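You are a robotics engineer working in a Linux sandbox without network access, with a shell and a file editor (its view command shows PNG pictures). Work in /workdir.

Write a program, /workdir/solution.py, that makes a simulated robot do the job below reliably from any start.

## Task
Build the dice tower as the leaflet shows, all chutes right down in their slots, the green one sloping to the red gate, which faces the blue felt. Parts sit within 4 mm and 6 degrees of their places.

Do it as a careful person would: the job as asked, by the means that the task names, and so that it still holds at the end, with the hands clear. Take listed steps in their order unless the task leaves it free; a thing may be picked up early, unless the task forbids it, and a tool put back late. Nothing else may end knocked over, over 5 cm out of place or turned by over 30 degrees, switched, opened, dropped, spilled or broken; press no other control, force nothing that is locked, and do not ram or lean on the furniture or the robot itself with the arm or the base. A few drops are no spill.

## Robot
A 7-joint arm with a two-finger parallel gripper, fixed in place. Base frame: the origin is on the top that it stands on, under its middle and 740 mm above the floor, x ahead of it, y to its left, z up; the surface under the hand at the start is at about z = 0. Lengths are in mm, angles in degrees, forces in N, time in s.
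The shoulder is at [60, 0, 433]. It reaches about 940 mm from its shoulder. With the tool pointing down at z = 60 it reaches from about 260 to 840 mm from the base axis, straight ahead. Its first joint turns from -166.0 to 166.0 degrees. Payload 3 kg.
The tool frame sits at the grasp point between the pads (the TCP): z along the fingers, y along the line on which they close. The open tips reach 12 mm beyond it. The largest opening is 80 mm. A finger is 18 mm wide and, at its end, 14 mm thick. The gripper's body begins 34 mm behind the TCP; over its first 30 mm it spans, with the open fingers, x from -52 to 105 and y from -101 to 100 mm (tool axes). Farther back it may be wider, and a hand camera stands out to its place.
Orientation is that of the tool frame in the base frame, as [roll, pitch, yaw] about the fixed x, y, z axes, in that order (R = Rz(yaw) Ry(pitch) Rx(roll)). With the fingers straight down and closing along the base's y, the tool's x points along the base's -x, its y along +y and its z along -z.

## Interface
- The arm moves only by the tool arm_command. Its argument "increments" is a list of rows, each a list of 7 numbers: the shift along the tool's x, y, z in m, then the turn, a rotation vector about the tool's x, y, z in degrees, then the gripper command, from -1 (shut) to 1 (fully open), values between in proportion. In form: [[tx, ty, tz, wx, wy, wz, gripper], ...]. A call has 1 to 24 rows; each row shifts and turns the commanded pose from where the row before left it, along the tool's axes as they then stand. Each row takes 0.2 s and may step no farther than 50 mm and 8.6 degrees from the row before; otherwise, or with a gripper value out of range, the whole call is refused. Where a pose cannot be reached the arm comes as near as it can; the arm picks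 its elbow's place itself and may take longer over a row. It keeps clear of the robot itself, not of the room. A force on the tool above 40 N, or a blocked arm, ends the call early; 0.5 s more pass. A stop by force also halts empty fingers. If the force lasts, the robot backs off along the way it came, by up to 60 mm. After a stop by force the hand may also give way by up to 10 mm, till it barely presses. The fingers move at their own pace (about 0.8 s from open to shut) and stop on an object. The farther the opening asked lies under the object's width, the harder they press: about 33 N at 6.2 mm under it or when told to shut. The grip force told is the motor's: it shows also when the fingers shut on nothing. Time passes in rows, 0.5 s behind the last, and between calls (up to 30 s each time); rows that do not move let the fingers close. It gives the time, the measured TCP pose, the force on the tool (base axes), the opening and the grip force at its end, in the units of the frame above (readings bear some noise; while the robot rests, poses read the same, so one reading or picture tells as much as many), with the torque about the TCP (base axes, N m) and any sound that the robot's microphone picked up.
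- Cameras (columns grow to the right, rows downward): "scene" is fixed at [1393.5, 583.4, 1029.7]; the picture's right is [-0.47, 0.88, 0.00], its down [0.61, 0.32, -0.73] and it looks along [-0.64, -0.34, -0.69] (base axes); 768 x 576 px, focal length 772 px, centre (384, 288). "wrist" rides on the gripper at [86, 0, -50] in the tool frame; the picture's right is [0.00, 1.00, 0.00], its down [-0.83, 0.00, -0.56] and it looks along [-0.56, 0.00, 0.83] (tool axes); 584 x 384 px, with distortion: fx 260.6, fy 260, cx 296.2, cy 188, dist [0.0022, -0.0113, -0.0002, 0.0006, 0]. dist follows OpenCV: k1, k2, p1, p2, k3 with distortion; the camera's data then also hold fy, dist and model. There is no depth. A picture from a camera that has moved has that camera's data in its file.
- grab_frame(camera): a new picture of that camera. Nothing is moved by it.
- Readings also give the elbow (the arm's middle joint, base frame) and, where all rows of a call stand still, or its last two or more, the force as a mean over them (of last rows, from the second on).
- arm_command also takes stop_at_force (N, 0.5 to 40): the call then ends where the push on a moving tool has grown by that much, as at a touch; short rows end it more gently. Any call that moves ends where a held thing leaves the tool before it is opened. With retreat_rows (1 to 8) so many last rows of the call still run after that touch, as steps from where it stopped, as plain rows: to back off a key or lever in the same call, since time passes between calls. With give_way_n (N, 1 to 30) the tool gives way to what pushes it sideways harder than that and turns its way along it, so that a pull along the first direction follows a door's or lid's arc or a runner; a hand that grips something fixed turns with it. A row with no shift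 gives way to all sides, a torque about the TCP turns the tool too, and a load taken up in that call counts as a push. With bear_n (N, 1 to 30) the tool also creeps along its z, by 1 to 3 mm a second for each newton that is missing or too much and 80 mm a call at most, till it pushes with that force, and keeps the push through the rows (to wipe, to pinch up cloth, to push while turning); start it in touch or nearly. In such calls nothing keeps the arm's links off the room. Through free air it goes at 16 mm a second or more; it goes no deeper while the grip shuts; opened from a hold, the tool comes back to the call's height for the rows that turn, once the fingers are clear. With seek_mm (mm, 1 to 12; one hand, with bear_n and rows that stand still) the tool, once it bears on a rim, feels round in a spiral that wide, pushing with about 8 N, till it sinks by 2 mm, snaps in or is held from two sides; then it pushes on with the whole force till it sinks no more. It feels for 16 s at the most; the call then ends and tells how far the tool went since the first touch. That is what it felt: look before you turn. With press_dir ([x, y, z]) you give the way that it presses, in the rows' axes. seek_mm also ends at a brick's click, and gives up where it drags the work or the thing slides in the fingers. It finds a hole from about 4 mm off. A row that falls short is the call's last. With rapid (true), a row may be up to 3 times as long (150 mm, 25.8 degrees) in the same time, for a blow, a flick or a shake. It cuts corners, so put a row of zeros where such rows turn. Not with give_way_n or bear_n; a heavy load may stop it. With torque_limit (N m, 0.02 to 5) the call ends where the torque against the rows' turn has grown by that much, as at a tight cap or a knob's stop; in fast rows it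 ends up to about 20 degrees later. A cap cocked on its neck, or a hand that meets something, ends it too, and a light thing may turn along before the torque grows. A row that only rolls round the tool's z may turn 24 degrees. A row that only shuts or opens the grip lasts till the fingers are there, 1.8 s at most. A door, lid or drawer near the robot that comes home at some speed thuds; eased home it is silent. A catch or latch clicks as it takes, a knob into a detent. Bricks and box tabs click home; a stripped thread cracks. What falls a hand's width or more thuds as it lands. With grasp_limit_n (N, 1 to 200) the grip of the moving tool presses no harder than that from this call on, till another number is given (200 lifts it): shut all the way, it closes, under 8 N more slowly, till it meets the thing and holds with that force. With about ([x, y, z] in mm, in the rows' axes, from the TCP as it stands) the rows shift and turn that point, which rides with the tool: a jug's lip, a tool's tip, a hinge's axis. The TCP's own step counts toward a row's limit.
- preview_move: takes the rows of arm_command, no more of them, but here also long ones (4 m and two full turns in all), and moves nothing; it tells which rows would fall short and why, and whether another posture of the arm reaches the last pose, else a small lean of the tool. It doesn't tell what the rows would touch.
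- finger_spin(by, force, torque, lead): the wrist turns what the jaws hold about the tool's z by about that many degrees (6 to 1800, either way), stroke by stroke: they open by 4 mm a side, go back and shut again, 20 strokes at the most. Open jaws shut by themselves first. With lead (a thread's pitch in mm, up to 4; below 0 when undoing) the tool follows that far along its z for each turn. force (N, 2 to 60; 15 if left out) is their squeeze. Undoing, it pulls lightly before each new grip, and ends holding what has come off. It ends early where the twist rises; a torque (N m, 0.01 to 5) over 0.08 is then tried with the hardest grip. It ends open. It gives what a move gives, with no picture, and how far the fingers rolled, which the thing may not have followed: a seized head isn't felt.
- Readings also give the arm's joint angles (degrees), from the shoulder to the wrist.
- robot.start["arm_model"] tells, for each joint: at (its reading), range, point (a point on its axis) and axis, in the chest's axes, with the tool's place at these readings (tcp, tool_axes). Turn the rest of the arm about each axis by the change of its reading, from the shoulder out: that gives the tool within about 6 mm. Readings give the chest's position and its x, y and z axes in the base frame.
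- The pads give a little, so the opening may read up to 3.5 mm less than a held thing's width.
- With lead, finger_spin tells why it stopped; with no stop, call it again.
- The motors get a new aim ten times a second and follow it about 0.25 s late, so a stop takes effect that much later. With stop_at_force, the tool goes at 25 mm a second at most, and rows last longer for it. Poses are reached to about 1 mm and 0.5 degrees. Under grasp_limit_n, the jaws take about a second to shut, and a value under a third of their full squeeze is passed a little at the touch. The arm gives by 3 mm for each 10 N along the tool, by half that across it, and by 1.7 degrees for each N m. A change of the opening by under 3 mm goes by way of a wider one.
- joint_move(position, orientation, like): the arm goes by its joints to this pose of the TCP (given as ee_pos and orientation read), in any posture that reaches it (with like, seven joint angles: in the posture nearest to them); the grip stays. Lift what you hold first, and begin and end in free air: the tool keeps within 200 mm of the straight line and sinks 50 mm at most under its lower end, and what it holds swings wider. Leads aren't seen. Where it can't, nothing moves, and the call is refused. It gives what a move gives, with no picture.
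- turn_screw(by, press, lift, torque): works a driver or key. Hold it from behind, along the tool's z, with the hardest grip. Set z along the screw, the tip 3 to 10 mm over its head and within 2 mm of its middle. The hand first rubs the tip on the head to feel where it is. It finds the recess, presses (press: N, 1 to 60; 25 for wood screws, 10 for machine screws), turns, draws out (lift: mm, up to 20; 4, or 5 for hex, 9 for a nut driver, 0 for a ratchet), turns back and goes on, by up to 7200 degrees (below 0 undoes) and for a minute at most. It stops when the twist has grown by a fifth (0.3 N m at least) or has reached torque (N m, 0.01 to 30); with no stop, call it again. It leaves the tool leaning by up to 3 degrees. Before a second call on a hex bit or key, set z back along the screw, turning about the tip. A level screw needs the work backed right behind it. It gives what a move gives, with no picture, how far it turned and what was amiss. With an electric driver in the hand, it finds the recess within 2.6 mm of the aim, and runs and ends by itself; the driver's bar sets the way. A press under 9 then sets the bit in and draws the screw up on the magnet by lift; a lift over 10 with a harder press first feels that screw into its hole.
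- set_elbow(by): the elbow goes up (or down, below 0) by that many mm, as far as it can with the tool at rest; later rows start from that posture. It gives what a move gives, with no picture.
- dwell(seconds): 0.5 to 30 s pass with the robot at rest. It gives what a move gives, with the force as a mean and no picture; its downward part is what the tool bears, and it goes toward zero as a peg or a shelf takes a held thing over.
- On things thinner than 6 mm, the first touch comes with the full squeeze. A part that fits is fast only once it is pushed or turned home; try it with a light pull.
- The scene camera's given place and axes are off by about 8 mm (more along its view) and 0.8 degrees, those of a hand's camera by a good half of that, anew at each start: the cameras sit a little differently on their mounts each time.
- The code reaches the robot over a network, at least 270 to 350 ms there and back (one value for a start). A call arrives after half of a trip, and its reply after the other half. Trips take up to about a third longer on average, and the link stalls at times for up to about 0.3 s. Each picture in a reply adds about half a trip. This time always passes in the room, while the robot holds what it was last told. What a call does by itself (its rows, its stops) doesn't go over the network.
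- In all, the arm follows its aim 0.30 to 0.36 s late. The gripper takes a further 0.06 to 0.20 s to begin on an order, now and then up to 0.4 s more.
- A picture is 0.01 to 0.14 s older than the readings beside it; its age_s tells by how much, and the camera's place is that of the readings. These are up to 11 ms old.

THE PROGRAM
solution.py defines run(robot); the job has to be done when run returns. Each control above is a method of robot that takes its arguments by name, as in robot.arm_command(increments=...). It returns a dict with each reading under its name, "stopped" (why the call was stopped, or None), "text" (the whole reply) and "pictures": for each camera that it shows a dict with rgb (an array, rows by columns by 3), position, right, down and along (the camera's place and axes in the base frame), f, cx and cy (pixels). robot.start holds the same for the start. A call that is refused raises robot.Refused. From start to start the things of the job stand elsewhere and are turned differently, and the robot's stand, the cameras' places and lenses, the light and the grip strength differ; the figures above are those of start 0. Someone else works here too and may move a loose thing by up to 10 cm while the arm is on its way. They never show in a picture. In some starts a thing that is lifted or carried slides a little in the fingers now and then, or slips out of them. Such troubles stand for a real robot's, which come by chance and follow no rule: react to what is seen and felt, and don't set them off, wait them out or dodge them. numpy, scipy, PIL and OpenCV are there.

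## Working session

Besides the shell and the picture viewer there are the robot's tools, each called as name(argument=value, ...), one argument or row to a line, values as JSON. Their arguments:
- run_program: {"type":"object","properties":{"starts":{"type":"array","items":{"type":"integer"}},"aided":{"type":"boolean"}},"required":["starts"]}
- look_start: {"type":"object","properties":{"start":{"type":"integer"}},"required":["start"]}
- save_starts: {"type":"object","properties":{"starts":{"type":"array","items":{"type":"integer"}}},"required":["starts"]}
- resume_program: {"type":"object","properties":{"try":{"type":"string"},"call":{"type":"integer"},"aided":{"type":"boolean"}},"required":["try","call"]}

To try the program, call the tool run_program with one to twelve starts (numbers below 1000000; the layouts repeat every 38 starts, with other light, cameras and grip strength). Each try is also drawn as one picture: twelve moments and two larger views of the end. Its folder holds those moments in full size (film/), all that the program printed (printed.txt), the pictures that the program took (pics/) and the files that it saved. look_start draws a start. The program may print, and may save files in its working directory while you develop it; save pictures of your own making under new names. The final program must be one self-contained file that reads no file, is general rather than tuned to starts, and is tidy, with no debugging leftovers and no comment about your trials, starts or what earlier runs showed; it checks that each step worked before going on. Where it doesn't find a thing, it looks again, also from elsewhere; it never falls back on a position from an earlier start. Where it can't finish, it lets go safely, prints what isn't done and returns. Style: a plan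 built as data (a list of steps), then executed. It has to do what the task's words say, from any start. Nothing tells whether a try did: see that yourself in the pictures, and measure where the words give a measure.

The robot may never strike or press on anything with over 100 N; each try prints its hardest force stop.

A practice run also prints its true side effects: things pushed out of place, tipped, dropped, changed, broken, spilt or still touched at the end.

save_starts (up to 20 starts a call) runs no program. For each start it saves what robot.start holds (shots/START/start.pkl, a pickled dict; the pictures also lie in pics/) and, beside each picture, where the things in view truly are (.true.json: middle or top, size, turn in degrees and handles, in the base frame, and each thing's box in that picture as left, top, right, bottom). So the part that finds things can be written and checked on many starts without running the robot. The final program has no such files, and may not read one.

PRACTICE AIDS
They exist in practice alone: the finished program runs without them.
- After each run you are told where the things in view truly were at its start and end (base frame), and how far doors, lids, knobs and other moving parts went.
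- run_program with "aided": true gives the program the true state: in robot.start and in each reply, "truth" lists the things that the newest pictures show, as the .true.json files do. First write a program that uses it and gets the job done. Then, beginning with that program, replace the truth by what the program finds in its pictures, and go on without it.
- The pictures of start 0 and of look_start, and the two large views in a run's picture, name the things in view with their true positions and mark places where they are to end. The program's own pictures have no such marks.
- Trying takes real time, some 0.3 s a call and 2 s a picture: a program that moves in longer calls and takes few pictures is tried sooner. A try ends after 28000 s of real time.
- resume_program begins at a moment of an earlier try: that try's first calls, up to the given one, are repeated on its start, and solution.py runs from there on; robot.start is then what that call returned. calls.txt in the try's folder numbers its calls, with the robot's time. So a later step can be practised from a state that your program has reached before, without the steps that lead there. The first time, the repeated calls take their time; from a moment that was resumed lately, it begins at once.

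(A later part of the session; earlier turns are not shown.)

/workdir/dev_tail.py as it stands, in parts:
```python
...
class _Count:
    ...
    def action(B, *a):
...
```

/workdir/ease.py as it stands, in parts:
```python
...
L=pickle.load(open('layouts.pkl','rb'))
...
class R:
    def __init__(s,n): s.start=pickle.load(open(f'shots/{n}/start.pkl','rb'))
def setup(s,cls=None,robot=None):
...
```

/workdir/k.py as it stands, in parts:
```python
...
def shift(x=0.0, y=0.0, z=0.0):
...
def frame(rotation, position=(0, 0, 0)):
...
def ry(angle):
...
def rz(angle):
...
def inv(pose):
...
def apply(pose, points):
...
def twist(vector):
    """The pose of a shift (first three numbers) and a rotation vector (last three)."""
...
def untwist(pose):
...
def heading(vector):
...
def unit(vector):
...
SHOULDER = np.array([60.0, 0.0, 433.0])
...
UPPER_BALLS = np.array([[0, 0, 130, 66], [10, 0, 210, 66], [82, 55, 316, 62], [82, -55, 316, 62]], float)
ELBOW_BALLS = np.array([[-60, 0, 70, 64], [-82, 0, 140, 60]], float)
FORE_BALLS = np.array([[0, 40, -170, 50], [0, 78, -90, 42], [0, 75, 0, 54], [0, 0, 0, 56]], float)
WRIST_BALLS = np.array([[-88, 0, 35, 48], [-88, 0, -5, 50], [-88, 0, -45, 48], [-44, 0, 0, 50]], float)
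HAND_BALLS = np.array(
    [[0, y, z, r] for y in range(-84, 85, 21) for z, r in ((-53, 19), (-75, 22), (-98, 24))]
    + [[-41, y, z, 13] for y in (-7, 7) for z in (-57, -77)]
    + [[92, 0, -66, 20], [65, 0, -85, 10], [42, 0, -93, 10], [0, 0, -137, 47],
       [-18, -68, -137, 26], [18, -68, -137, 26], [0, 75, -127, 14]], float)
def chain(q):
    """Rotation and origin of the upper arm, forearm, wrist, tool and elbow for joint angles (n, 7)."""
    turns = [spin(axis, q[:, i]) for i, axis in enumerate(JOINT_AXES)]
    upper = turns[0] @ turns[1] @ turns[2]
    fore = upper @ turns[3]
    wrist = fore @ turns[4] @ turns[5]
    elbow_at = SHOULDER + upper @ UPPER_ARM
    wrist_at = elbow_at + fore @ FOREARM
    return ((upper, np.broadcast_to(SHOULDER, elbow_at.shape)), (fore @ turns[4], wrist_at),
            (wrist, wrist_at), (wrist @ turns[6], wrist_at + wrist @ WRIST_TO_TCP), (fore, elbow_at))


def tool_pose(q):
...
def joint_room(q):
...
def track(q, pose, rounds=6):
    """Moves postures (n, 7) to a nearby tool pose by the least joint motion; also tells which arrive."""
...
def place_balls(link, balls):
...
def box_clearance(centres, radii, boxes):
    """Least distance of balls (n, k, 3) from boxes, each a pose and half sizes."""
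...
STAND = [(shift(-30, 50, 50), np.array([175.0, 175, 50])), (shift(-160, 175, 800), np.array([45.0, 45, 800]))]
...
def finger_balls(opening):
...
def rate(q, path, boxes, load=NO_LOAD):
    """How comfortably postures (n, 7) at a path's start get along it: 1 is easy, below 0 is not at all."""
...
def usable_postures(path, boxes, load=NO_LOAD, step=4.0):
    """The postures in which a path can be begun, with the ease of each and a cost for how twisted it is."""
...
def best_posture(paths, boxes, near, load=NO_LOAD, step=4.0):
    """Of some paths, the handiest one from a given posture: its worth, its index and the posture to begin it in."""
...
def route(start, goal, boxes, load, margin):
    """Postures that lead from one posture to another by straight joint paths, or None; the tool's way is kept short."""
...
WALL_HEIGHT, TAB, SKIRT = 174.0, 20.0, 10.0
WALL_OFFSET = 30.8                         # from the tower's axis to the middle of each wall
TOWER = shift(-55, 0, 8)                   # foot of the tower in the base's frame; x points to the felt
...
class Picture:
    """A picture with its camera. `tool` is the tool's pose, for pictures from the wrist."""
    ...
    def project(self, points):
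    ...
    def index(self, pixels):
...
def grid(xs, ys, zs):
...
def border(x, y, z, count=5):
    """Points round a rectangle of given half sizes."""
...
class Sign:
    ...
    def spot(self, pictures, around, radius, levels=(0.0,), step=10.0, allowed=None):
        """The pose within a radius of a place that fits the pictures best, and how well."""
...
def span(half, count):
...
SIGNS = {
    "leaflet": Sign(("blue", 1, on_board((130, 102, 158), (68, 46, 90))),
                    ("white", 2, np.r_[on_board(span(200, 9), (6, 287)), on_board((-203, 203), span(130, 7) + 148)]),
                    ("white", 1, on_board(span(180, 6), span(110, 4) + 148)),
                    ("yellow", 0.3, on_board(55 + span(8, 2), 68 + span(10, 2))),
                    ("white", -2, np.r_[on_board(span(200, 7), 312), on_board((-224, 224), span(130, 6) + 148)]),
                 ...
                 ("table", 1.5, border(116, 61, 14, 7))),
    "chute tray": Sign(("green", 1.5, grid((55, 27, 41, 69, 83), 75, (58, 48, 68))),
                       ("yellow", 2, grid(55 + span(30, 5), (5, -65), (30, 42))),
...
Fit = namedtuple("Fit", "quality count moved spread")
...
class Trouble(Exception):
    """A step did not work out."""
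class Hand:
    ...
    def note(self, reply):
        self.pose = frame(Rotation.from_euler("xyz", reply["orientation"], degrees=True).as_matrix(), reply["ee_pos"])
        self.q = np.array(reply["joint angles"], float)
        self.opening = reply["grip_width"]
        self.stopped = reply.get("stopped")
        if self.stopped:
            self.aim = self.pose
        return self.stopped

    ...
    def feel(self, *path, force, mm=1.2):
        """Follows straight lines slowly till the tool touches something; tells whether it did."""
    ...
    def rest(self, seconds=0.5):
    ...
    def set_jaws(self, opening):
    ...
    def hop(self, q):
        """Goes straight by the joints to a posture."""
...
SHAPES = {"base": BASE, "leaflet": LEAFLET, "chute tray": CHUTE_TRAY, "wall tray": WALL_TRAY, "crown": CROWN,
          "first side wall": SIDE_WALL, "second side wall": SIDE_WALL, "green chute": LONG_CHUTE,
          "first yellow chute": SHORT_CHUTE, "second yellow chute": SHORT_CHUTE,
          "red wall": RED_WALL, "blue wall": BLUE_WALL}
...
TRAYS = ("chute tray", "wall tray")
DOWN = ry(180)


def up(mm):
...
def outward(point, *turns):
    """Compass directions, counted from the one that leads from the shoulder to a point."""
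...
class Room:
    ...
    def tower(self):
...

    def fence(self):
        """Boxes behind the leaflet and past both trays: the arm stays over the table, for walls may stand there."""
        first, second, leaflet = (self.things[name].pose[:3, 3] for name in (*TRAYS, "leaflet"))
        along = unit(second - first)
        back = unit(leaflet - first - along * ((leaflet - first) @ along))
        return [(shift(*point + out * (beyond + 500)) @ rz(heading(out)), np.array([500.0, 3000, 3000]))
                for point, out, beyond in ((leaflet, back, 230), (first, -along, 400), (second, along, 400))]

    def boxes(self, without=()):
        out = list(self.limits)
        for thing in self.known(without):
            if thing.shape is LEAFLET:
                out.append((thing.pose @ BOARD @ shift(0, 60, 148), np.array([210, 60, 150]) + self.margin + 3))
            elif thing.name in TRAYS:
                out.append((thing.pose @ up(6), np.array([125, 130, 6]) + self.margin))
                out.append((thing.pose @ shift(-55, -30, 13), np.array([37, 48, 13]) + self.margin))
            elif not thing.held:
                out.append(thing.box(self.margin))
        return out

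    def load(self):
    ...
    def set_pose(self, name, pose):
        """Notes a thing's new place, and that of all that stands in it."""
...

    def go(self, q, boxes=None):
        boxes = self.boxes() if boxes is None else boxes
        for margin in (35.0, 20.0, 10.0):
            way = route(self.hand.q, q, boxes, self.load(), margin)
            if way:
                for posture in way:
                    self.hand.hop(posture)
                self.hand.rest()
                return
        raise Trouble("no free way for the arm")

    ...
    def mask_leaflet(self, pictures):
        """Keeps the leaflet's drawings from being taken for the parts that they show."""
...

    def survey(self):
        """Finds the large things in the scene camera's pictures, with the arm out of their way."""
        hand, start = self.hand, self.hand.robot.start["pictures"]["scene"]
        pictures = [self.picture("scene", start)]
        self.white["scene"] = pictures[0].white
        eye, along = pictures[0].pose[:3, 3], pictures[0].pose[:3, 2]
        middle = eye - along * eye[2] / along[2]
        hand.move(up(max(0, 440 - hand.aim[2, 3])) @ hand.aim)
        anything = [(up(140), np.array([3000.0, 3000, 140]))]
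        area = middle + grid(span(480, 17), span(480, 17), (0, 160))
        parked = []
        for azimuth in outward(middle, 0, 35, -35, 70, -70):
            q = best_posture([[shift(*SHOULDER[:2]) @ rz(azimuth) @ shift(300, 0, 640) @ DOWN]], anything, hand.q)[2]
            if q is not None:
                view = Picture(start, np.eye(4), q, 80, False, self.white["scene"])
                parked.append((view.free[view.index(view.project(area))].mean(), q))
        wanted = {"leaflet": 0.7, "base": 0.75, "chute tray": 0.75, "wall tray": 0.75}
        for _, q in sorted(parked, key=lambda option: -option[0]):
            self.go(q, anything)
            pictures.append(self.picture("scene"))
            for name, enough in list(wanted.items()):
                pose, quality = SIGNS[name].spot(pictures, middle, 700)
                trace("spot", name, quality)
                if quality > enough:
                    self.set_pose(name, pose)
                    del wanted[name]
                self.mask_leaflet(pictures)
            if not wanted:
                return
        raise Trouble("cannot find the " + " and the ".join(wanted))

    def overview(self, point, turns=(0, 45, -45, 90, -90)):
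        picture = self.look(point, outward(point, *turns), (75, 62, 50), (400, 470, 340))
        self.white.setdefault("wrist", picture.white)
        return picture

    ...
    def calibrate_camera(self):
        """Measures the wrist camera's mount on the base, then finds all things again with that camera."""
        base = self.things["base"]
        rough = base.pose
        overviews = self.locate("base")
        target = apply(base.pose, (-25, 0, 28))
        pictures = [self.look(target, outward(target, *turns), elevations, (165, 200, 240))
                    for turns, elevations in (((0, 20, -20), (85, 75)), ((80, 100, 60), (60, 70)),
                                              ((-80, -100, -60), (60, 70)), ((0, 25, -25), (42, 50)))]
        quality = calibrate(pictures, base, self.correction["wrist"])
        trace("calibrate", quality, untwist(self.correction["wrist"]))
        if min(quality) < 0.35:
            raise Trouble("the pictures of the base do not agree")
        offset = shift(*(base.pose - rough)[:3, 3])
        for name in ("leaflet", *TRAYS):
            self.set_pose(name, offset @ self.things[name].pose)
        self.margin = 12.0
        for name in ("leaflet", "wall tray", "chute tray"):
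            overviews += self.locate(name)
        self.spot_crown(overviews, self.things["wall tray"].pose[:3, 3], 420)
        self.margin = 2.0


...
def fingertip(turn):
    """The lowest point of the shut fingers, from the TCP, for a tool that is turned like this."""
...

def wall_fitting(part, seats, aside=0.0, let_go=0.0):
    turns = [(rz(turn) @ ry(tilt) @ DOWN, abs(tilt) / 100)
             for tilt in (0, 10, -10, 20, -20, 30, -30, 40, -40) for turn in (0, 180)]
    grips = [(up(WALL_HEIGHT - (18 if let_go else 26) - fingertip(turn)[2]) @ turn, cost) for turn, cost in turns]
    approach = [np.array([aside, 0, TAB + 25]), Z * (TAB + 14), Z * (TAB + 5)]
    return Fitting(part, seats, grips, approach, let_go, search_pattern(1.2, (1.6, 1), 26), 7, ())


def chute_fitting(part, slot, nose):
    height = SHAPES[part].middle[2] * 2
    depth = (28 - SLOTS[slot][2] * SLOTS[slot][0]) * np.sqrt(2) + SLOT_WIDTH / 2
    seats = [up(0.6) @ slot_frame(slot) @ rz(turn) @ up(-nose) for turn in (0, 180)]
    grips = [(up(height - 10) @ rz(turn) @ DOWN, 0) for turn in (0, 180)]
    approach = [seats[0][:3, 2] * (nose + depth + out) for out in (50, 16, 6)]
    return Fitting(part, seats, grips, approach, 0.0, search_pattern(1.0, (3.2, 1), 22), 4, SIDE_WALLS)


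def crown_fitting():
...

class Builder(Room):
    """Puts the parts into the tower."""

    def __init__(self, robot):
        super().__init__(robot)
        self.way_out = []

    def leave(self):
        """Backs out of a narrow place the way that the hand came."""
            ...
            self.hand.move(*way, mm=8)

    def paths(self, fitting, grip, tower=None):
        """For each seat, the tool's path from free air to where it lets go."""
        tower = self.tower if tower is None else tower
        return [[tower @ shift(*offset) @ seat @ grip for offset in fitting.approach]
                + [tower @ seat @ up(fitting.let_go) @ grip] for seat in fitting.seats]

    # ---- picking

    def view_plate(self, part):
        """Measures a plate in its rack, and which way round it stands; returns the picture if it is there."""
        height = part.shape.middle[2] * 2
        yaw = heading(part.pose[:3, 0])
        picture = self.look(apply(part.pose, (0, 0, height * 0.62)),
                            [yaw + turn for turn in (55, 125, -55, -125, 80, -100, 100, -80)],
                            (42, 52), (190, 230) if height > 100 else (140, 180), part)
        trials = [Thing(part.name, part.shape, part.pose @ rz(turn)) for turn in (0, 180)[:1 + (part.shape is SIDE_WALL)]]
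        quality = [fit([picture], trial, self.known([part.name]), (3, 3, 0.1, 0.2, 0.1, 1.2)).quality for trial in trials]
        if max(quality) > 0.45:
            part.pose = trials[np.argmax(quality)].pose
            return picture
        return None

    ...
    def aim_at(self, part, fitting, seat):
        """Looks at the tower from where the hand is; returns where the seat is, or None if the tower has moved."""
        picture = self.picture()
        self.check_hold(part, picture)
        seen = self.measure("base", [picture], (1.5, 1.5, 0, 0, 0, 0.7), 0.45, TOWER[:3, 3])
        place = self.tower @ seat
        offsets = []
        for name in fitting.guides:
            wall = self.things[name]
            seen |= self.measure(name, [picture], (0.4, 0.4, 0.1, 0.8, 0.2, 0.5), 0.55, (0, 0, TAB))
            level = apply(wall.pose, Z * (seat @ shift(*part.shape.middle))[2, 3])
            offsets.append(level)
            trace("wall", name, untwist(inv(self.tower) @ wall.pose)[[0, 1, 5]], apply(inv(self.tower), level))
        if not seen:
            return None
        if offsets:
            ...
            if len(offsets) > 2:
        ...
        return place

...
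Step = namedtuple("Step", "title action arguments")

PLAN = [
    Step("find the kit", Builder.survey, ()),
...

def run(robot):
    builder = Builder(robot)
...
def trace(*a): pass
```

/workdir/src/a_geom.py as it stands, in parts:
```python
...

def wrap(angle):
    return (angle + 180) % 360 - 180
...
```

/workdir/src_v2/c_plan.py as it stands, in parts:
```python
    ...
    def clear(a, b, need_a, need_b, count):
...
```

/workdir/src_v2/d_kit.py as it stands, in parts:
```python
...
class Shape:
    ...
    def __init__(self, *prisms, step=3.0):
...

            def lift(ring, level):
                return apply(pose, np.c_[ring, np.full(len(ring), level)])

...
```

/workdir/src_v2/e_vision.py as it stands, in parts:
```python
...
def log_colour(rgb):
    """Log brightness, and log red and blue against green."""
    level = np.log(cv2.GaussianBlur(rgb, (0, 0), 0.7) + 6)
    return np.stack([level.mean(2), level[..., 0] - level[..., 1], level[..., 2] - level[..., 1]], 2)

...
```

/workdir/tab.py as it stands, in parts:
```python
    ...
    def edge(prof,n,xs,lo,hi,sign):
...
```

```bash
cd /workdir && python3 - <<'E'
def sub(f,a,b):
    s=open(f).read(); assert s.count(a)==1,(f,a,s.count(a)); open(f,'w').write(s.replace(a,b))
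def between(f,a,b,new):
    s=open(f).read(); i=s.index(a); j=s.index(b,i); open(f,'w').write(s[:i]+new+s[j:])
G='src/g_room.py'; H='src/h_build.py'
between(G,'    def fence(self):','    def boxes(','''    def table_frame(self):
        """From the kit's row on the table: x leads from tray to tray, y toward the leaflet (a mirrored frame will do)."""
        first, second, leaflet = (self.things[name].pose[:3, 3] for name in (*TRAYS, "leaflet"))
        along = unit(second - first)
        back = unit(leaflet - first - along * ((leaflet - first) @ along))
        return frame(np.array([along, back, Z]).T, first)

    def fence(self):
        """Boxes behind the leaflet and past both trays: the arm stays over the table, for walls may stand there."""
        table = self.table_frame()
        leaflet, tray = (apply(inv(table), self.things[name].pose[:3, 3]) for name in ("leaflet", TRAYS[1]))
        return [(table @ shift(x, y), np.full(3, 2000.0))
                for x, y in ((0, leaflet[1] + 2230), (-2400, 0), (tray[0] + 2400, 0))]

''')
between(G,'    def survey(self):','    def overview(','''    def survey(self):
        """Finds the large things in the scene camera's pictures, with the arm raised out of their way."""
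        hand, start = self.hand, self.hand.robot.start["pictures"]["scene"]
        pictures = [self.picture("scene", start)]
        self.white["scene"] = pictures[0].white
        eye, along = pictures[0].pose[:3, 3], pictures[0].pose[:3, 2]
        middle = eye - along * eye[2] / along[2]
        area = middle + grid(span(480, 17), span(480, 17), (0, 160))

        def in_view(q):
            view = Picture(start, np.eye(4), q, 80, False, self.white["scene"])
            return view.free[view.index(view.project(area))].mean()

        hand.move(up(max(0, 440 - hand.aim[2, 3])) @ hand.aim)
        wanted = {"leaflet": 0.7, "base": 0.75, "chute tray": 0.75, "wall tray": 0.75}
        for q in sorted((np.r_[azimuth, RAISED] for azimuth in outward(middle, 0, 30, -30)), key=in_view, reverse=True):
            hand.hop(q)
            hand.rest()
            pictures.append(self.picture("scene"))
            for name, enough in list(wanted.items()):
                pose, quality = SIGNS[name].spot(pictures, middle, 700)
                trace("spot", name, quality)
                if quality > enough:
                    self.set_pose(name, pose)
                    del wanted[name]
                self.mask_leaflet(pictures)
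            if not wanted:
                self.limits = self.fence()
                return
        raise Trouble("cannot find the " + " and the ".join(wanted))

''')
sub(G,'DOWN = ry(180)\n','DOWN = ry(180)\nRAISED = (-15, 0, 115, 0, 105, 0)          # joints 2 to 7 with the hand high and the elbow over the shoulder\n')
sub(G,'''        self.margin = 2.0
''','''        self.margin, self.limits = 2.0, self.fence()
''')
sub(G,'''    def go(self, q, boxes=None):
        boxes = self.boxes() if boxes is None else boxes
        for margin in (35.0, 20.0, 10.0):
            way = route(self.hand.q, q, boxes, self.load(), margin)''','''    def go(self, q):
        for margin in (30.0, 15.0):
            way = route(self.hand.q, q, self.boxes(), self.load(), margin)''')
sub(H,'''def wall_fitting(part, seats, aside=0.0, let_go=0.0):
    turns = [(rz(turn) @ ry(tilt) @ DOWN, abs(tilt) / 100)
             for tilt in (0, 10, -10, 20, -20, 30, -30, 40, -40) for turn in (0, 180)]
    grips = [(up(WALL_HEIGHT - (18 if let_go else 26) - fingertip(turn)[2]) @ turn, cost) for turn, cost in turns]
''','''def edge_grips(part, depth, steepest):
    """Grips on a plate's top edge, upright or tilted in its plane, with the fingertips so far down it."""
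    turns = [(rz(turn) @ ry(tilt) @ DOWN, abs(tilt) / 100)
             for tilt in sorted(range(-steepest, steepest + 1, 10), key=abs) for turn in (0, 180)]
    return [(up(SHAPES[part].middle[2] * 2 - depth - fingertip(turn)[2]) @ turn, cost) for turn, cost in turns]


def wall_fitting(part, seats, aside=0.0, let_go=0.0):
    grips = edge_grips(part, 18 if let_go else 26, 30 if aside else 40)
''')
sub(H,'''    height = SHAPES[part].middle[2] * 2
    depth =''','''    depth =''')
sub(H,'''    grips = [(up(height - 10) @ rz(turn) @ DOWN, 0) for turn in (0, 180)]
''','''    grips = edge_grips(part, 22, 20 if slot == "top" else 0)
''')
sub(H,'''    # ---- picking
''','''    # ---- making room

    def reach_of(self, fittings, base):
        """How easily the arm gets to the hardest of some parts' places, with the base at a pose."""
        boxes, least = self.boxes(["base", *self.built, *(fitting.part for fitting in fittings)]), 1.0
        for fitting in fittings:
            best = 0.0
            for path in self.paths(fitting, fitting.grips[0][0], base @ TOWER):
                if best < least:
                    best = usable_postures([path[0], path[-1]], boxes, finger_balls(14), 8.0)[1].max(initial=best)
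            least = min(least, best)
        return least

    def base_fits(self, target):
        """Whether the base can slide to a pose without touching anything or nearing the table's front edge."""
        base, table = self.things["base"].pose, inv(self.table_frame())
        rim = np.array([apply(between(base, target, share), border(105, 50, 8, 9).tolist() + grid(
            (-105, 105), (-50, 50), 8).tolist()) for share in np.linspace(0, 1, 7)])
        room = box_clearance(rim, 0.0, self.boxes(["base", *self.built]) + STAND)
        return room.min() >= min(room[0], 12) and (table @ target)[1, 3] >= min((table @ base)[1, 3] - 5, -40)

    def base_grip(self, target):
        """A grip on the rim of the base's felt tray that can slide it to a pose: the tool's path and first posture."""
        base, best, choice = self.things["base"].pose, -np.inf, None
        for grip, cost in RIM_GRIPS:
            slide = [between(base, target, share) @ grip for share in np.linspace(0, 1, 4)]
            path = [up(50) @ slide[0], *slide, up(50) @ slide[-1]]
            value, _, q = best_posture([path], self.boxes(["base", *self.built]), self.hand.q, finger_balls(24), 8.0)
            if value - cost > best and rate(q[None], path[:2], self.boxes(["base"]), finger_balls(24))[0] > 0:
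                best, choice = value - cost, (grip, q)
        return choice

    def slide_base(self, target, grip, q):
        """Takes the base by its rim and slides it on the table."""
        hand, base = self.hand, self.things["base"]
        self.go(q)
        hand.set_jaws(24)
        if not self.measure("base", [self.picture()], (1.5, 1.5, 0, 0, 0, 0.7), 0.45):
            self.locate("base")
            raise Trouble("the base has moved")
        self.way_out = [up(50) @ base.pose @ grip]
        hand.move(up(25) @ base.pose @ grip, mm=10)
        if hand.feel(base.pose @ grip, force=8, mm=3):
            raise Trouble("the fingers met something at the base")
        hand.set_jaws(0)
        trace("closed on rim", hand.opening)
        if abs(hand.opening - 5.5) < 2.5:
            hand.feel(*(between(base.pose, target, share) @ grip for share in np.linspace(0, 1, 6)[1:]), force=20, mm=3)
            self.set_pose("base", hand.aim @ inv(grip))
        hand.set_jaws(24)
        self.way_out = [up(50) @ hand.aim]
        self.leave()
        if not self.measure("base", [self.picture()], (3, 3, 0, 0, 0, 2), 0.5):
            self.locate("base")

    def make_room(self, fittings):
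        """Turns and shifts the base, as little as will do, if the arm cannot get at the places of these parts."""
        for _ in range(3):
            base = self.things["base"].pose
            now = self.reach_of(fittings, base)
            trace("reach", now)
            if now > 0.4:
                return
            best, choice = now + 0.1, None
            for cost, move in BASE_MOVES:
                if 0.7 - cost < best:
                    break
                if self.base_fits(base @ move):
                    ease = self.reach_of(fittings, base @ move)
                    grip = self.base_grip(base @ move) if min(ease, 0.7) - cost > best else None
                    if grip:
                        best, choice = min(ease, 0.7) - cost, (base @ move, *grip)
            if choice is None:
                break
            trace("slide base", untwist(inv(base) @ choice[0]), best)
            self.slide_base(*choice)
        if self.reach_of(fittings, self.things["base"].pose) <= 0:
            raise Trouble("the arm cannot get at the tower")

    # ---- picking
''')
sub(H,'''class Builder(Room):''','''RIM_GRIPS = [(shift(x, y, 26) @ rz(yaw + turn) @ ry(tilt) @ DOWN, abs(tilt) / 100 + x / 600)
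             for x, y, yaw in ((15, 47, 0), (15, -47, 0), (60, 47, 0), (60, -47, 0), (102, 0, 90))
             for turn in (0, 180) for tilt in (0,)]
# Moves of the base with their costs; those that leave it within 45 mm and 27 degrees of its place come first.
BASE_MOVES = sorted(((np.hypot(x, y) / 500 + abs(turn) / 300 + 0.15 * (np.hypot(x, y) > 45 or abs(turn) > 27),
                      shift(x, y) @ rz(turn))
                     for x, y, turn in grid(span(60, 7), span(60, 7), (0, 13, -13, 26, -26, 40, -40, 55, -55, 70, -70))),
                    key=lambda option: option[0])


class Builder(Room):''')
between(H,'PLAN = [','def run(','''CHUTES = (chute_fitting("green chute", "low", 34), chute_fitting("first yellow chute", "middle", 14),
          chute_fitting("second yellow chute", "top", 14))

PLAN = [
    Step("find the kit", Builder.survey, ()),
    Step("measure the camera's mount", Builder.calibrate_camera, ()),
    Step("set the base to hand", Builder.make_room, (CHUTES,)),
    Step("stand the first side wall", Builder.install, (wall_fitting("first side wall", [shift(0, WALL_OFFSET)]),)),
    Step("stand the second side wall", Builder.install, (wall_fitting("second side wall", [shift(0, -WALL_OFFSET)]),)),
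    Step("slide in the green chute", Builder.install, (CHUTES[0],)),
    Step("slide in the middle chute", Builder.install, (CHUTES[1],)),
    Step("slide in the top chute", Builder.install, (CHUTES[2],)),
    Step("stand the red gate wall", Builder.install,
         (wall_fitting("red wall", [shift(WALL_OFFSET) @ rz(90), shift(WALL_OFFSET) @ rz(-90)], aside=25),)),
    Step("stand the blue wall", Builder.install,
         (wall_fitting("blue wall", [shift(-WALL_OFFSET) @ rz(90), shift(-WALL_OFFSET) @ rz(-90)], aside=-25, let_go=11),)),
    Step("put on the crown", Builder.install, (crown_fitting(),)),
]


''')
sub(H,'(3, 3, 0.1, 0.2, 0.1, 1.2)).quality','(4, 3, 0.1, 0.2, 0.1, 1.2)).quality')
E
sed -i 's/^FIT=.*/FIT=[st.arguments[0] for st in PLAN if st.action is Builder.install]/' ease.py
cat > sim.py <<'E'
"""offline: the whole plan with a fake robot and perfect vision; reports the motion"""
import k
from ease import *
class Fake:
    class Refused(Exception): pass
    def __init__(s,n):
        s.start=pickle.load(open(f'shots/{n}/start.pkl','rb')); s.q=np.array(s.start['joint angles']); s.w=80; s.log=[]; s.B=None; s.n=n
        a=L[n]['a']; F=rz(a); lf=apply(inv(F),L[n]['leaflet'][:3,3]); ch=apply(inv(F),L[n]['chute tray'][:3,3])
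        s.walls=[(F@shift(0,lf[1]+280+2000),np.full(3,2000.)),(F@shift(ch[0]-470-2000),np.full(3,2000.))]; s.wall=999; s.F=F; s.front=lf[1]-520; s.over=-999; s.jr=999
    def reply(s):
        p=tool_pose(s.q); s.chk(s.q[None])
        return {'ee_pos':p[:3,3],'orientation':Rotation.from_matrix(p[:3,:3]).as_euler('xyz',degrees=True),'joint angles':s.q,'grip_width':s.w,'stopped':None}
    def chk(s,q):
        upper,fore,wrist,tool,elbow=chain(q)
        for l,b in((upper,UPPER_BALLS),(elbow,ELBOW_BALLS),(fore,FORE_BALLS),(wrist,WRIST_BALLS),(tool,HAND_BALLS)): s.wall=min(s.wall,box_clearance(place_balls(l,b),b[:,3],s.walls).min())
        if any(t.held for t in s.B.things.values()): s.over=max(s.over,(s.front-apply(inv(s.F),tool[1])[:,1]).max())
        s.jr=min(s.jr,joint_room(q).min())
    def arm_command(s,increments,**kw):
        p=tool_pose(s.q)
        for r in increments:
            p=p@twist(np.r_[np.array(r[:3])*1000,r[3:6]]); s.q=track([s.q],p,20)[0][0]; s.w=max((r[6]+1)*40,s.thick); s.chk(s.q[None])
        return s.reply()
    def joint_move(s,position,orientation,like):
        q=s.q+(np.array(like)-s.q)*np.linspace(0,1,30)[:,None]; s.chk(q); at=chain(q)[3][1]
        s.log.append((any(t.held for t in s.B.things.values()),np.linalg.norm(np.diff(at,axis=0),axis=1).sum(),at[:,2].max(),np.abs(q[-1]-q[0]).max(),q[-1])); s.q=np.array(like); return s.reply()
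    def dwell(s,seconds): return s.reply()
class P: pass
class Sim(Builder):
    def picture(s,*a):
        p=P(); p.tool=s.hand.pose; p.white=0; return p
    def measure(s,*a,**kw): return True
    def locate(s,name): s.overview(apply(s.things[name].pose,s.things[name].shape.middle)); return []
    def spot_crown(s,*a): return True
    def check_hold(s,*a): pass
    def press_home(s,*a): pass
    def feel_in(s,part,f,place,error): s.hand.move(place@up(f.let_go)@inv(part.pose))
k.fit=lambda *a,**kw: Fit(.9,1,0,0)
k.calibrate=lambda *a: [1]
notes=[]
k.trace=lambda *a: notes.append(a) if a[0] in('reach','slide base') else None
for n in map(int,sys.argv[1:]):
    R_=Fake(n); B=setup(n,Sim,R_); R_.B=B; R_.thick=5; t0=time.time(); notes.clear()
    rng=np.random.default_rng(n)
    B.hand.hop(np.r_[heading(B.tower[:3,3]-SHOULDER),RAISED]); B.margin=25.; out=''
    for st in PLAN[1:]:
        R_.thick=11 if 'crown' in st.title else 5; R_.log.clear()
        try: st.action(B,*st.arguments)
        except Trouble as e: out+=f' !!{st.title}: {e}'; break
        c=[l for l in R_.log if l[0]]
        if c: out+=' |%d %4.0f z%3.0f j%3.0f'%(len(c),sum(l[1] for l in c),max(l[2] for l in c),sum(l[3] for l in c))
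        elif R_.log: out+=' |(%d)'%len(R_.log)
    print('%2d'%n,'wall %3.0f over %4.0f jr %2.0f'%(R_.wall,R_.over,R_.jr),out,'%.0fs'%(time.time()-t0),[(a[1][[0,1,5]].round().tolist() if a[0]!='reach' else round(float(a[1]),2)) for a in notes],flush=True)
E
python3 dev.py; export OMP_NUM_THREADS=1 OPENBLAS_NUM_THREADS=1; (python3 sim.py $(seq 0 18) > e1.txt 2>&1 &  python3 sim.py $(seq 19 37) > e2.txt 2>&1; wait); cat e1.txt e2.txt
```

```text
Still running in the background as job /tmp/bash_jobs.1000/2d664b466074 (pid 2909).
```

```bash
cd /workdir && cat e1.txt e2.txt; top -bn1 | head -12
```

```text
 0 wall  73 over  -32 jr  9  |(9) |(2) |4  705 z328 j132 |2  661 z421 j173 |4  821 z317 j197 |2  268 z192 j 98 |2  522 z277 j116 |3  460 z295 j 83 |2  512 z413 j124 |2  388 z257 j 88 38s [0.0, [0.0, 0.0, 26.0], 0.87]
 1 wall 132 over -107 jr 15  |(8) |(1) |2  426 z306 j123 |2  374 z291 j 93 |2  247 z215 j 59 |2  452 z283 j100 |1  283 z233 j 60 |2  401 z343 j 76 |3  647 z373 j123 |2  504 z266 j 54 29s [0.0, [0.0, -20.0, 13.0], 0.82]
 2 wall 133 over  -65 jr 10  |(8) |(1) |2  426 z303 j 51 |3  403 z304 j126 |1  110 z164 j 61 |3  543 z354 j 88 |1  217 z233 j 80 |3  471 z305 j 99 |3  904 z378 j153 |2  363 z269 j 52 28s [0.0, [0.0, -40.0, 13.0], 0.93]
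 3 wall  96 over  -46 jr 13  |(10) |(1) |2  547 z303 j165 |2  495 z332 j144 |3  664 z331 j188 |1  260 z192 j 53 |2  478 z278 j 82 |3  525 z314 j 79 |2  299 z283 j 71 |2  402 z273 j 72 25s [0.0, [0.0, 0.0, 26.0], 1.0]
 4 wall  89 over  -94 jr  5  |(8) |(1) |2  516 z306 j 80 |2  437 z349 j 64 |3  247 z194 j134 |2  406 z221 j105 |2  394 z274 j 93 |2  379 z313 j 73 |3  478 z344 j 92 |2  444 z246 j144 32s [0.4, [20.0, 0.0, 0.0], 0.9]
 5 wall  97 over  -15 jr  5  |(9) |1  502 z283 j133 |2  538 z332 j 97 |4  728 z313 j150 |2  282 z192 j 77 |2  443 z281 j 93 |2  569 z393 j 63 |3  391 z311 j 60 |2  378 z243 j 69 29s [0.95]
 6 wall  90 over  -41 jr  8  |(8) |(1) |4  790 z330 j177 |2  788 z431 j103 |2  593 z365 j 75 |2  435 z192 j130 |1  372 z234 j 47 |3  557 z369 j104 |2  600 z405 j 61 |2  428 z267 j 58 35s [0.09, [0.0, -20.0, 0.0], 0.83]
 7 wall 182 over -111 jr  9  |(8) |(1) |2  522 z364 j112 |2  377 z297 j 89 |2  141 z164 j 64 |3  489 z237 j108 |1  260 z233 j 76 |2  340 z304 j 72 |2  766 z481 j 92 |2  511 z268 j 66 28s [0.0, [0.0, 0.0, -13.0], 1.0]
 8 wall 118 over  -63 jr 16  |(8) |3  450 z313 j146 |2  583 z384 j119 |3  606 z307 j 92 |1  234 z192 j 53 |2  384 z284 j 93 |3  628 z416 j109 |2  448 z378 j 59 |2  454 z266 j 57 22s [1.0]
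 9 wall  87 over -106 jr  7  |(10) |2  517 z328 j 96 |2  471 z306 j102 |3  510 z288 j124 |1  291 z192 j 59 |2  550 z332 j 95 |2  453 z290 j 83 |2  531 z415 j 87 |2  315 z268 j 66 21s [1.0]
10 wall 109 over  -22 jr  7  |(8) |(1) |4  655 z326 j150 |2  538 z319 j139 |5  825 z304 j164 |1  264 z192 j 43 |2  537 z283 j 99 |2  627 z361 j 90 |2  505 z428 j 82 |2  333 z273 j 56 37s [0.0, [0.0, 0.0, -13.0], 1.0]
11 wall 123 over  -50 jr 10  |(8) |(1) |2  514 z303 j185 |2  456 z335 j192 |3  627 z342 j150 |1  239 z192 j 58 |2  516 z336 j 80 |2  734 z482 j 83 |2  366 z286 j 78 |2  323 z268 j 60 35s [0.08, [20.0, 0.0, 0.0], 0.86]
12 wall 117 over  -64 jr 11  |(8) |(1) |2  445 z322 j124 |2  608 z387 j124 |3  729 z320 j 98 |2  281 z192 j 56 |2  533 z302 j 77 |3  734 z406 j 96 |2  286 z313 j 61 |2  408 z247 j 48 35s [0.0, [0.0, 0.0, -40.0], 0.97]
13 wall  95 over -120 jr  3  |(8) |(1) |2  539 z346 j124 |2  480 z337 j128 |2  867 z364 j123 |2  303 z192 j 50 |2  467 z289 j 94 |2  449 z363 j 57 |2  622 z385 j 78 |2  434 z267 j 56 43s [0.0, [40.0, 0.0, 13.0], 0.47]
14 wall 162 over  -85 jr 11  |(8) |2  505 z333 j113 |2  422 z322 j110 |1  226 z164 j 56 |2  506 z295 j 64 |1  284 z233 j 68 |2  309 z306 j 52 |3  614 z378 j101 |2  456 z245 j 62 24s [1.0]
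15 wall 105 over  -74 jr  5  |(10) |2  557 z328 j 96 |2  663 z440 j158 |5  823 z308 j173 |1  306 z192 j 53 |2  533 z275 j 96 |2  441 z290 j 81 |2  493 z427 j 72 |2  388 z244 j 88 29s [1.0]
16 wall  93 over   -4 jr  4  |(9) |2  446 z354 j 63 |2  586 z349 j 77 |2  146 z164 j 77 |3  642 z330 j154 |2  245 z233 j 88 |2  364 z285 j 78 |3  707 z279 j103 |2  310 z265 j 49 35s [0.9]
17 wall  89 over  -58 jr  3  |(9) |3  470 z351 j 71 |1  423 z297 j 59 |3  313 z220 j141 |3  538 z192 j137 |1  207 z233 j 61 |3  505 z365 j152 |3  641 z324 j 87 |2  510 z268 j 94 30s [1.0]
18 wall 104 over  106 jr  4  |(10) |2  510 z341 j 95 |3  653 z397 j105 |5  636 z203 j181 |2  301 z226 j 70 |2  400 z233 j 91 |3  659 z414 j 95 |2  407 z299 j 48 |2  367 z269 j 54 28s [1.0]
19 wall  68 over   31 jr  9  |(11) |(1) |3  504 z303 j 97 |3  698 z412 j103 |4  624 z217 j170 |2  372 z224 j 66 |2  362 z233 j102 |3  614 z434 j 93 |2  659 z480 j 53 |2  360 z266 j 99 32s [0.0, [0.0, 0.0, -26.0], 1.0]
20 wall 117 over   22 jr 12  |(8) |2  403 z303 j 46 |3  609 z405 j 65 |3  450 z221 j127 |3  385 z245 j102 |1  277 z233 j 81 |3  466 z351 j 94 |2  730 z479 j 52 |2  373 z264 j 45 27s [1.0]
21 wall 119 over  -80 jr 10  |(9) |2  447 z318 j113 |2  391 z326 j104 |2  387 z280 j 85 |1  260 z192 j 45 |1  388 z267 j 91 |2  353 z304 j 48 |3  635 z355 j116 |2  514 z251 j 50 24s [1.0]
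22 wall 111 over  -83 jr  4  |(8) |(1) |2  480 z292 j 70 |1  389 z281 j 76 |2  273 z164 j 61 |2  376 z192 j 96 |2  415 z281 j 98 |2  387 z311 j 74 |3  566 z302 j119 |2  439 z243 j 94 26s [0.0, [0.0, 20.0, -13.0], 0.67]
23 wall 134 over -135 jr 10  |(9) |(2) |2  494 z362 j 97 |2  383 z331 j 74 |2  575 z413 j 84 |2  447 z283 j100 |1  294 z233 j 80 |2  305 z304 j 88 |3  628 z376 j111 |2  500 z267 j 59 25s [0.0, [20.0, 40.0, 40.0], 0.83]
24 wall  85 over   24 jr  9  |(8) |2  403 z332 j 57 |3  664 z407 j 91 |4  575 z176 j125 |3  336 z228 j137 |1  278 z233 j 78 |3  592 z413 j 99 |2  726 z478 j 57 |2  484 z266 j 89 23s [1.0]
25 wall 138 over  -61 jr 12  |(9) |3  426 z307 j143 |2  571 z388 j118 |3  698 z369 j 93 |2  292 z192 j 78 |3  538 z272 j 81 |3  632 z303 j 61 |2  463 z313 j 64 |2  516 z266 j 58 25s [1.0]
26 wall  93 over -102 jr  6  |(8) |4  648 z303 j167 |2  606 z421 j163 |4  784 z309 j162 |1  239 z192 j 66 |2  505 z296 j 97 |2  620 z361 j 89 |2  528 z429 j 67 |2  428 z245 j102 38s [0.49]
27 wall  93 over   26 jr 14  |(8) |(1) |2  364 z333 j100 |2  600 z392 j107 |3  754 z335 j101 |2  228 z192 j 50 |3  435 z273 j 55 |3  537 z307 j 60 |2  416 z313 j 71 |2  492 z266 j 62 25s [0.0, [0.0, 0.0, 26.0], 1.0]
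28 wall 105 over  -67 jr  9  |(8) |(1) |2  573 z306 j151 |4  564 z306 j156 |2  722 z372 j141 |2  277 z192 j 66 |2  546 z287 j124 |2  452 z293 j 96 |2  578 z428 j 85 |2  333 z253 j 38 27s [0.0, [0.0, 0.0, 13.0], 0.69]
29 wall 106 over  -22 jr  8  |(9) |4  727 z345 j142 |2  521 z320 j146 |3  750 z343 j135 |1  256 z192 j 46 |2  518 z274 j 96 |2  656 z362 j 83 |2  270 z311 j 71 |2  412 z243 j 88 26s [1.0]
30 wall 120 over  -75 jr 10  |(8) |(1) |3  532 z333 j202 |2  590 z382 j152 |2  697 z326 j 79 |2  252 z192 j 68 |2  490 z291 j 90 |3  628 z375 j100 |2  294 z311 j 97 |2  417 z245 j 56 36s [0.0, [40.0, -20.0, -13.0], 0.61]
31 wall  89 over   15 jr  3  |(9) |(1) |2  361 z332 j 78 |2  649 z423 j 87 |2  541 z360 j 78 |2  407 z268 j 85 |3  525 z260 j 84 |3  592 z327 j120 |3  989 z547 j118 |2  570 z267 j 60 37s [0.0, [0.0, 0.0, 13.0], 1.0]
32 wall 100 over  -28 jr  8  |(8) |2  520 z274 j106 |1  391 z270 j 97 |3  529 z291 j135 |2  285 z192 j 75 |2  454 z282 j 88 |2  372 z315 j 69 |2  816 z481 j119 |1  428 z243 j 95 28s [1.0]
33 wall  72 over   21 jr  9  |(10) |(2) |2  545 z324 j112 |3  758 z439 j187 |4  599 z300 j212 |1  220 z192 j 69 |2  489 z267 j124 |3  991 z326 j131 |2  302 z288 j 73 |2  446 z270 j168 40s [0.0, [0.0, 0.0, 26.0], 1.0]
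34 wall 146 over -118 jr 13  |(8) |2  400 z294 j 91 |2  391 z321 j 84 |2  193 z164 j 48 |3  528 z304 j 79 |1  213 z233 j 56 |2  313 z304 j 68 |3  676 z369 j 81 |2  472 z267 j 59 23s [1.0]
35 wall 168 over  -60 jr  6  |(8) |2  459 z303 j 66 |3  575 z371 j135 |1  120 z164 j 64 |3  655 z355 j 96 |1  267 z235 j 59 |2  391 z290 j114 |2  844 z381 j124 |2  496 z263 j176 26s [0.71]
36 wall  86 over   59 jr  6  |(10) |(2) |1  527 z278 j124 |3 1122 z413 j155 |3  855 z294 j149 |1  272 z192 j 79 |2  578 z292 j130 |2  714 z392 j119 |2  546 z402 j 87 |2  397 z274 j 87 31s [0.0, [20.0, -0.0, 13.0], 1.0]
37 wall  84 over  -57 jr  8  |(8) |2  421 z303 j 47 |3  534 z366 j 74 |3  321 z164 j 75 |3  623 z332 j112 |1  194 z233 j 52 |2  476 z383 j 78 |3  643 z326 j 80 |1  473 z248 j 94 32s [1.0]
top - 18:57:47 up  1:46,  0 users,  load average: 1.25, 1.66, 1.21
Tasks: 73 total, 1 running, 72 sleep, 0 d-sleep, 0 stopped, 0 zombie
%Cpu(s):  0.0 us,  0.0 sy,  0.0 ni,100.0 id,  0.0 wa,  0.0 hi,  0.0 si,  0.0 st 
MiB Mem :   3987.3 total,   3688.8 free,    306.9 used,    209.8 buff/cache     
MiB Swap:      0.0 total,      0.0 free,      0.0 used.   3680.4 avail Mem 

  PID USER      PR  NI    VIRT    RES    SHR S  %CPU  %MEM     TIME+ COMMAND
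 3048 agent     20   0    8484   5576   3320 R   4.9   0.1   0:00.01 top
    1 root      10 -10   68212  13348   9632 S   0.0   0.3   0:30.58 process_a+
    2 root      20   0       0      0      0 S   0.0   0.0   0:00.00 kthreadd
    3 root      20   0       0      0      0 S   0.0   0.0   0:00.00 pool_work+
    4 root       0 -20       0      0      0 I   0.0   0.0   0:00.00 kworker/R+
```

```bash
cd /workdir && cat > ed.py <<'E'
def sub(f,a,b):
    import glob; f=glob.glob(f'/workdir/src/{f}_*.py')[0]
    s=open(f).read(); assert s.count(a)==1,(f,a,s.count(a)); open(f,'w').write(s.replace(a,b))
def btw(f,a,b,new):
    import glob; f=glob.glob(f'/workdir/src/{f}_*.py')[0]
    s=open(f).read(); assert s.count(a)==1,(f,a,s.count(a)); i=s.index(a); j=s.index(b,i) if b else len(s); open(f,'w').write(s[:i]+new+s[j:])
E
python3 - <<'E'
from ed import *
sub('h','self.set_pose("base", hand.aim @ inv(grip))','self.set_pose("base", level(hand.aim @ inv(grip)))')
sub('h','''            level = apply(wall.pose, Z * (seat @ shift(*part.shape.middle))[2, 3])
            offsets.append(level)
            trace("wall", name, untwist(inv(self.tower) @ wall.pose)[[0, 1, 5]], apply(inv(self.tower), level))''','''            offsets.append(apply(wall.pose, Z * (seat @ shift(*part.shape.middle))[2, 3]))
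            trace("wall", name, untwist(inv(self.tower) @ wall.pose)[[0, 1, 5]], apply(inv(self.tower), offsets[-1]))''')
sub('a','''def wrap(angle):''','''def level(pose, height=0.0):
    """The nearest pose that stands upright at a height."""
    return shift(*pose[:2, 3], height) @ rz(heading(pose[:3, 0]))


def wrap(angle):''')
E
sed -i 's/level = np.log(cv2.GaussianBlur(rgb, (0, 0), 0.7) + 6)/logs = np.log(cv2.GaussianBlur(rgb, (0, 0), 0.7) + 6)/; s/return np.stack(\[level.mean(2), level\[..., 0\] - level\[..., 1\], level\[..., 2\] - level\[..., 1\]\], 2)/return np.stack([logs.mean(2), logs[..., 0] - logs[..., 1], logs[..., 2] - logs[..., 1]], 2)/' src/e_vision.py
sed -i 's/def lift(ring, level):/def lift(ring, height):/; s/np.full(len(ring), level)/np.full(len(ring), height)/' src/d_kit.py
grep -n "level" src/*.py; python3 dev.py
```

```text
src/a_geom.py:86:def level(pose, height=0.0):
src/e_vision.py:145:    def spot(self, pictures, around, radius, levels=(0.0,), step=10.0, allowed=None):
src/e_vision.py:149:        cells = grid(around[0] + span, around[1] + span, levels[0] + key[2])
src/e_vision.py:167:            places[:, 2] = rng.choice(levels, len(places))
src/h_build.py:135:            self.set_pose("base", level(hand.aim @ inv(grip)))
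```

run_program(
  starts=[0,1,3,23],
  aided=true,
)

```text
start 0: the program ran to its end; ended at 787 s after 339 calls; force stops 0; side effects: none; picture: runs/014_start0/film.png
truly, at the start (base frame, mm): tower base middle [548.0, 135.0, 14.0], turned -145.0 degrees; long chute middle [311.0, 9.0, 42.0], turned 43.0 degrees; short chute middle [359.0, -43.0, 29.0], turned 43.0 degrees; short chute middle [406.0, -94.0, 29.0], turned 43.0 degrees; slotted side wall middle [326.0, -169.0, 95.0], turned 43.0 degrees; slotted side wall middle [278.0, -117.0, 95.0], turned -137.0 degrees; blue end wall middle [725.0, 281.0, 95.0], turned 52.0 degrees; red gate wall middle [779.0, 238.0, 95.0], turned 52.0 degrees; tower crown middle [843.0, 325.0, 23.0], turned 73.0 degrees; dice tower leaflet middle [306.0, 338.0, 133.0], turned 55.0 degrees
truly, at the end (base frame, mm): tower base middle [549.0, 136.0, 14.0], turned -120.0 degrees; long chute middle [577.0, 184.0, 58.0], turned -30.0 degrees; short chute middle [572.0, 174.0, 114.0], turned 150.0 degrees; short chute middle [582.0, 193.0, 155.0], turned 150.0 degrees; slotted side wall middle [603.0, 168.0, 96.0], turned -120.0 degrees; slotted side wall middle [550.0, 199.0, 96.0], turned -120.0 degrees; blue end wall middle [592.0, 210.0, 96.0], turned -30.0 degrees; red gate wall middle [561.0, 157.0, 96.0], turned -30.0 degrees; tower crown middle [577.0, 183.0, 188.0], turned -30.0 degrees; dice tower leaflet middle [306.0, 338.0, 133.0], turned 55.0 degrees; tower wall tray middle [763.0, 321.0, 13.0], turned 51.0 degrees; tower chute tray middle [323.0, -84.0, 13.0], turned 43.0 degrees

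start 1: the program ran to its end; ended at 625 s after 311 calls; force stops 0; side effects: none; picture: runs/014_start1/film.png
truly, at the start (base frame, mm): tower base middle [442.0, 276.0, 14.0], turned 122.0 degrees; long chute middle [744.0, 234.0, 42.0], turned -161.0 degrees; short chute middle [721.0, 301.0, 29.0], turned -161.0 degrees; short chute middle [698.0, 367.0, 29.0], turned -161.0 degrees; slotted side wall middle [802.0, 403.0, 95.0], turned -161.0 degrees; slotted side wall middle [825.0, 337.0, 95.0], turned 19.0 degrees; blue end wall middle [210.0, 357.0, 95.0], turned -176.0 degrees; red gate wall middle [206.0, 427.0, 95.0], turned -176.0 degrees; tower crown middle [88.0, 369.0, 23.0], turned 121.0 degrees; dice tower leaflet middle [491.0, 15.0, 133.0], turned -178.0 degrees; tower wall tray middle [155.0, 358.0, 13.0], turned -176.0 degrees; tower chute tray middle [772.0, 323.0, 13.0], turned -161.0 degrees
truly, at the end (base frame, mm): tower base middle [461.0, 286.0, 14.0], turned 135.0 degrees; long chute middle [501.0, 247.0, 58.0], turned 45.0 degrees; short chute middle [493.0, 255.0, 114.0], turned -135.0 degrees; short chute middle [508.0, 240.0, 155.0], turned -135.0 degrees; slotted side wall middle [478.0, 225.0, 96.0], turned 135.0 degrees; slotted side wall middle [522.0, 269.0, 96.0], turned 135.0 degrees; blue end wall middle [522.0, 225.0, 96.0], turned 45.0 degrees; red gate wall middle [478.0, 269.0, 96.0], turned -135.0 degrees; tower crown middle [501.0, 247.0, 188.0], turned 45.0 degrees; dice tower leaflet middle [491.0, 15.0, 133.0], turned -178.0 degrees; tower chute tray middle [771.0, 324.0, 13.0], turned -161.0 degrees

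start 3: the program ran to its end; ended at 660 s after 313 calls; force stops 0; side effects: none; picture: runs/014_start3/film.png
truly, at the start (base frame, mm): tower base middle [381.0, -416.0, 14.0], turned 180.0 degrees; long chute middle [128.0, -307.0, 42.0], turned 0.0 degrees; short chute middle [129.0, -377.0, 29.0], turned 0.0 degrees; short chute middle [129.0, -447.0, 29.0], turned 0.0 degrees; slotted side wall middle [19.0, -448.0, 95.0], turned 0.0 degrees; slotted side wall middle [19.0, -378.0, 95.0], turned -180.0 degrees; blue end wall middle [632.0, -415.0, 95.0], turned 11.0 degrees; red gate wall middle [645.0, -484.0, 95.0], turned 11.0 degrees; tower crown middle [743.0, -380.0, 23.0], turned -79.0 degrees; dice tower leaflet middle [399.0, -57.0, 133.0], turned 19.0 degrees; tower chute tray middle [74.0, -382.0, 13.0], turned 0.0 degrees; tower wall tray middle [687.0, -410.0, 13.0], turned 11.0 degrees
truly, at the end (base frame, mm): tower base middle [381.0, -397.0, 14.0], turned -167.0 degrees; long chute middle [436.0, -384.0, 58.0], turned 103.0 degrees; short chute middle [425.0, -387.0, 114.0], turned -77.0 degrees; short chute middle [445.0, -382.0, 155.0], turned 103.0 degrees; slotted side wall middle [442.0, -415.0, 96.0], turned -167.0 degrees; slotted side wall middle [428.0, -355.0, 96.0], turned -167.0 degrees; blue end wall middle [465.0, -378.0, 96.0], turned -77.0 degrees; red gate wall middle [405.0, -391.0, 96.0], turned -77.0 degrees; tower crown middle [435.0, -385.0, 188.0], turned -77.0 degrees; dice tower leaflet middle [399.0, -57.0, 133.0], turned 19.0 degrees; tower wall tray middle [687.0, -410.0, 13.0], turned 11.0 degrees; tower chute tray middle [74.0, -382.0, 13.0], turned 1.0 degrees

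start 23: the program ran to its end; ended at 660 s after 305 calls; force stops 0; side effects: none; picture: runs/014_start23/film.png
truly, at the start (base frame, mm): tower base middle [504.0, 278.0, 14.0], turned 102.0 degrees; long chute middle [683.0, 267.0, 42.0], turned 170.0 degrees; short chute middle [695.0, 337.0, 29.0], turned 170.0 degrees; short chute middle [706.0, 406.0, 29.0], turned 170.0 degrees; slotted side wall middle [815.0, 387.0, 95.0], turned 170.0 degrees; slotted side wall middle [803.0, 318.0, 95.0], turned -10.0 degrees; blue end wall middle [229.0, 315.0, 95.0], turned 172.0 degrees; red gate wall middle [239.0, 384.0, 95.0], turned 172.0 degrees; tower crown middle [100.0, 320.0, 23.0], turned 171.0 degrees; tower wall tray middle [175.0, 327.0, 13.0], turned 172.0 degrees
truly, at the end (base frame, mm): tower base middle [497.0, 317.0, 14.0], turned 76.0 degrees; long chute middle [484.0, 263.0, 58.0], turned 166.0 degrees; short chute middle [487.0, 274.0, 114.0], turned 166.0 degrees; short chute middle [482.0, 254.0, 155.0], turned 166.0 degrees; slotted side wall middle [454.0, 272.0, 96.0], turned 76.0 degrees; slotted side wall middle [514.0, 257.0, 96.0], turned 76.0 degrees; blue end wall middle [476.0, 234.0, 96.0], turned 166.0 degrees; red gate wall middle [491.0, 294.0, 96.0], turned 166.0 degrees; tower crown middle [484.0, 265.0, 188.0], turned 76.0 degrees; dice tower leaflet middle [494.0, 0.0, 133.0], turned -173.0 degrees; tower chute tray middle [750.0, 332.0, 13.0], turned 170.0 degrees; tower wall tray middle [175.0, 327.0, 13.0], turned 172.0 degrees
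```

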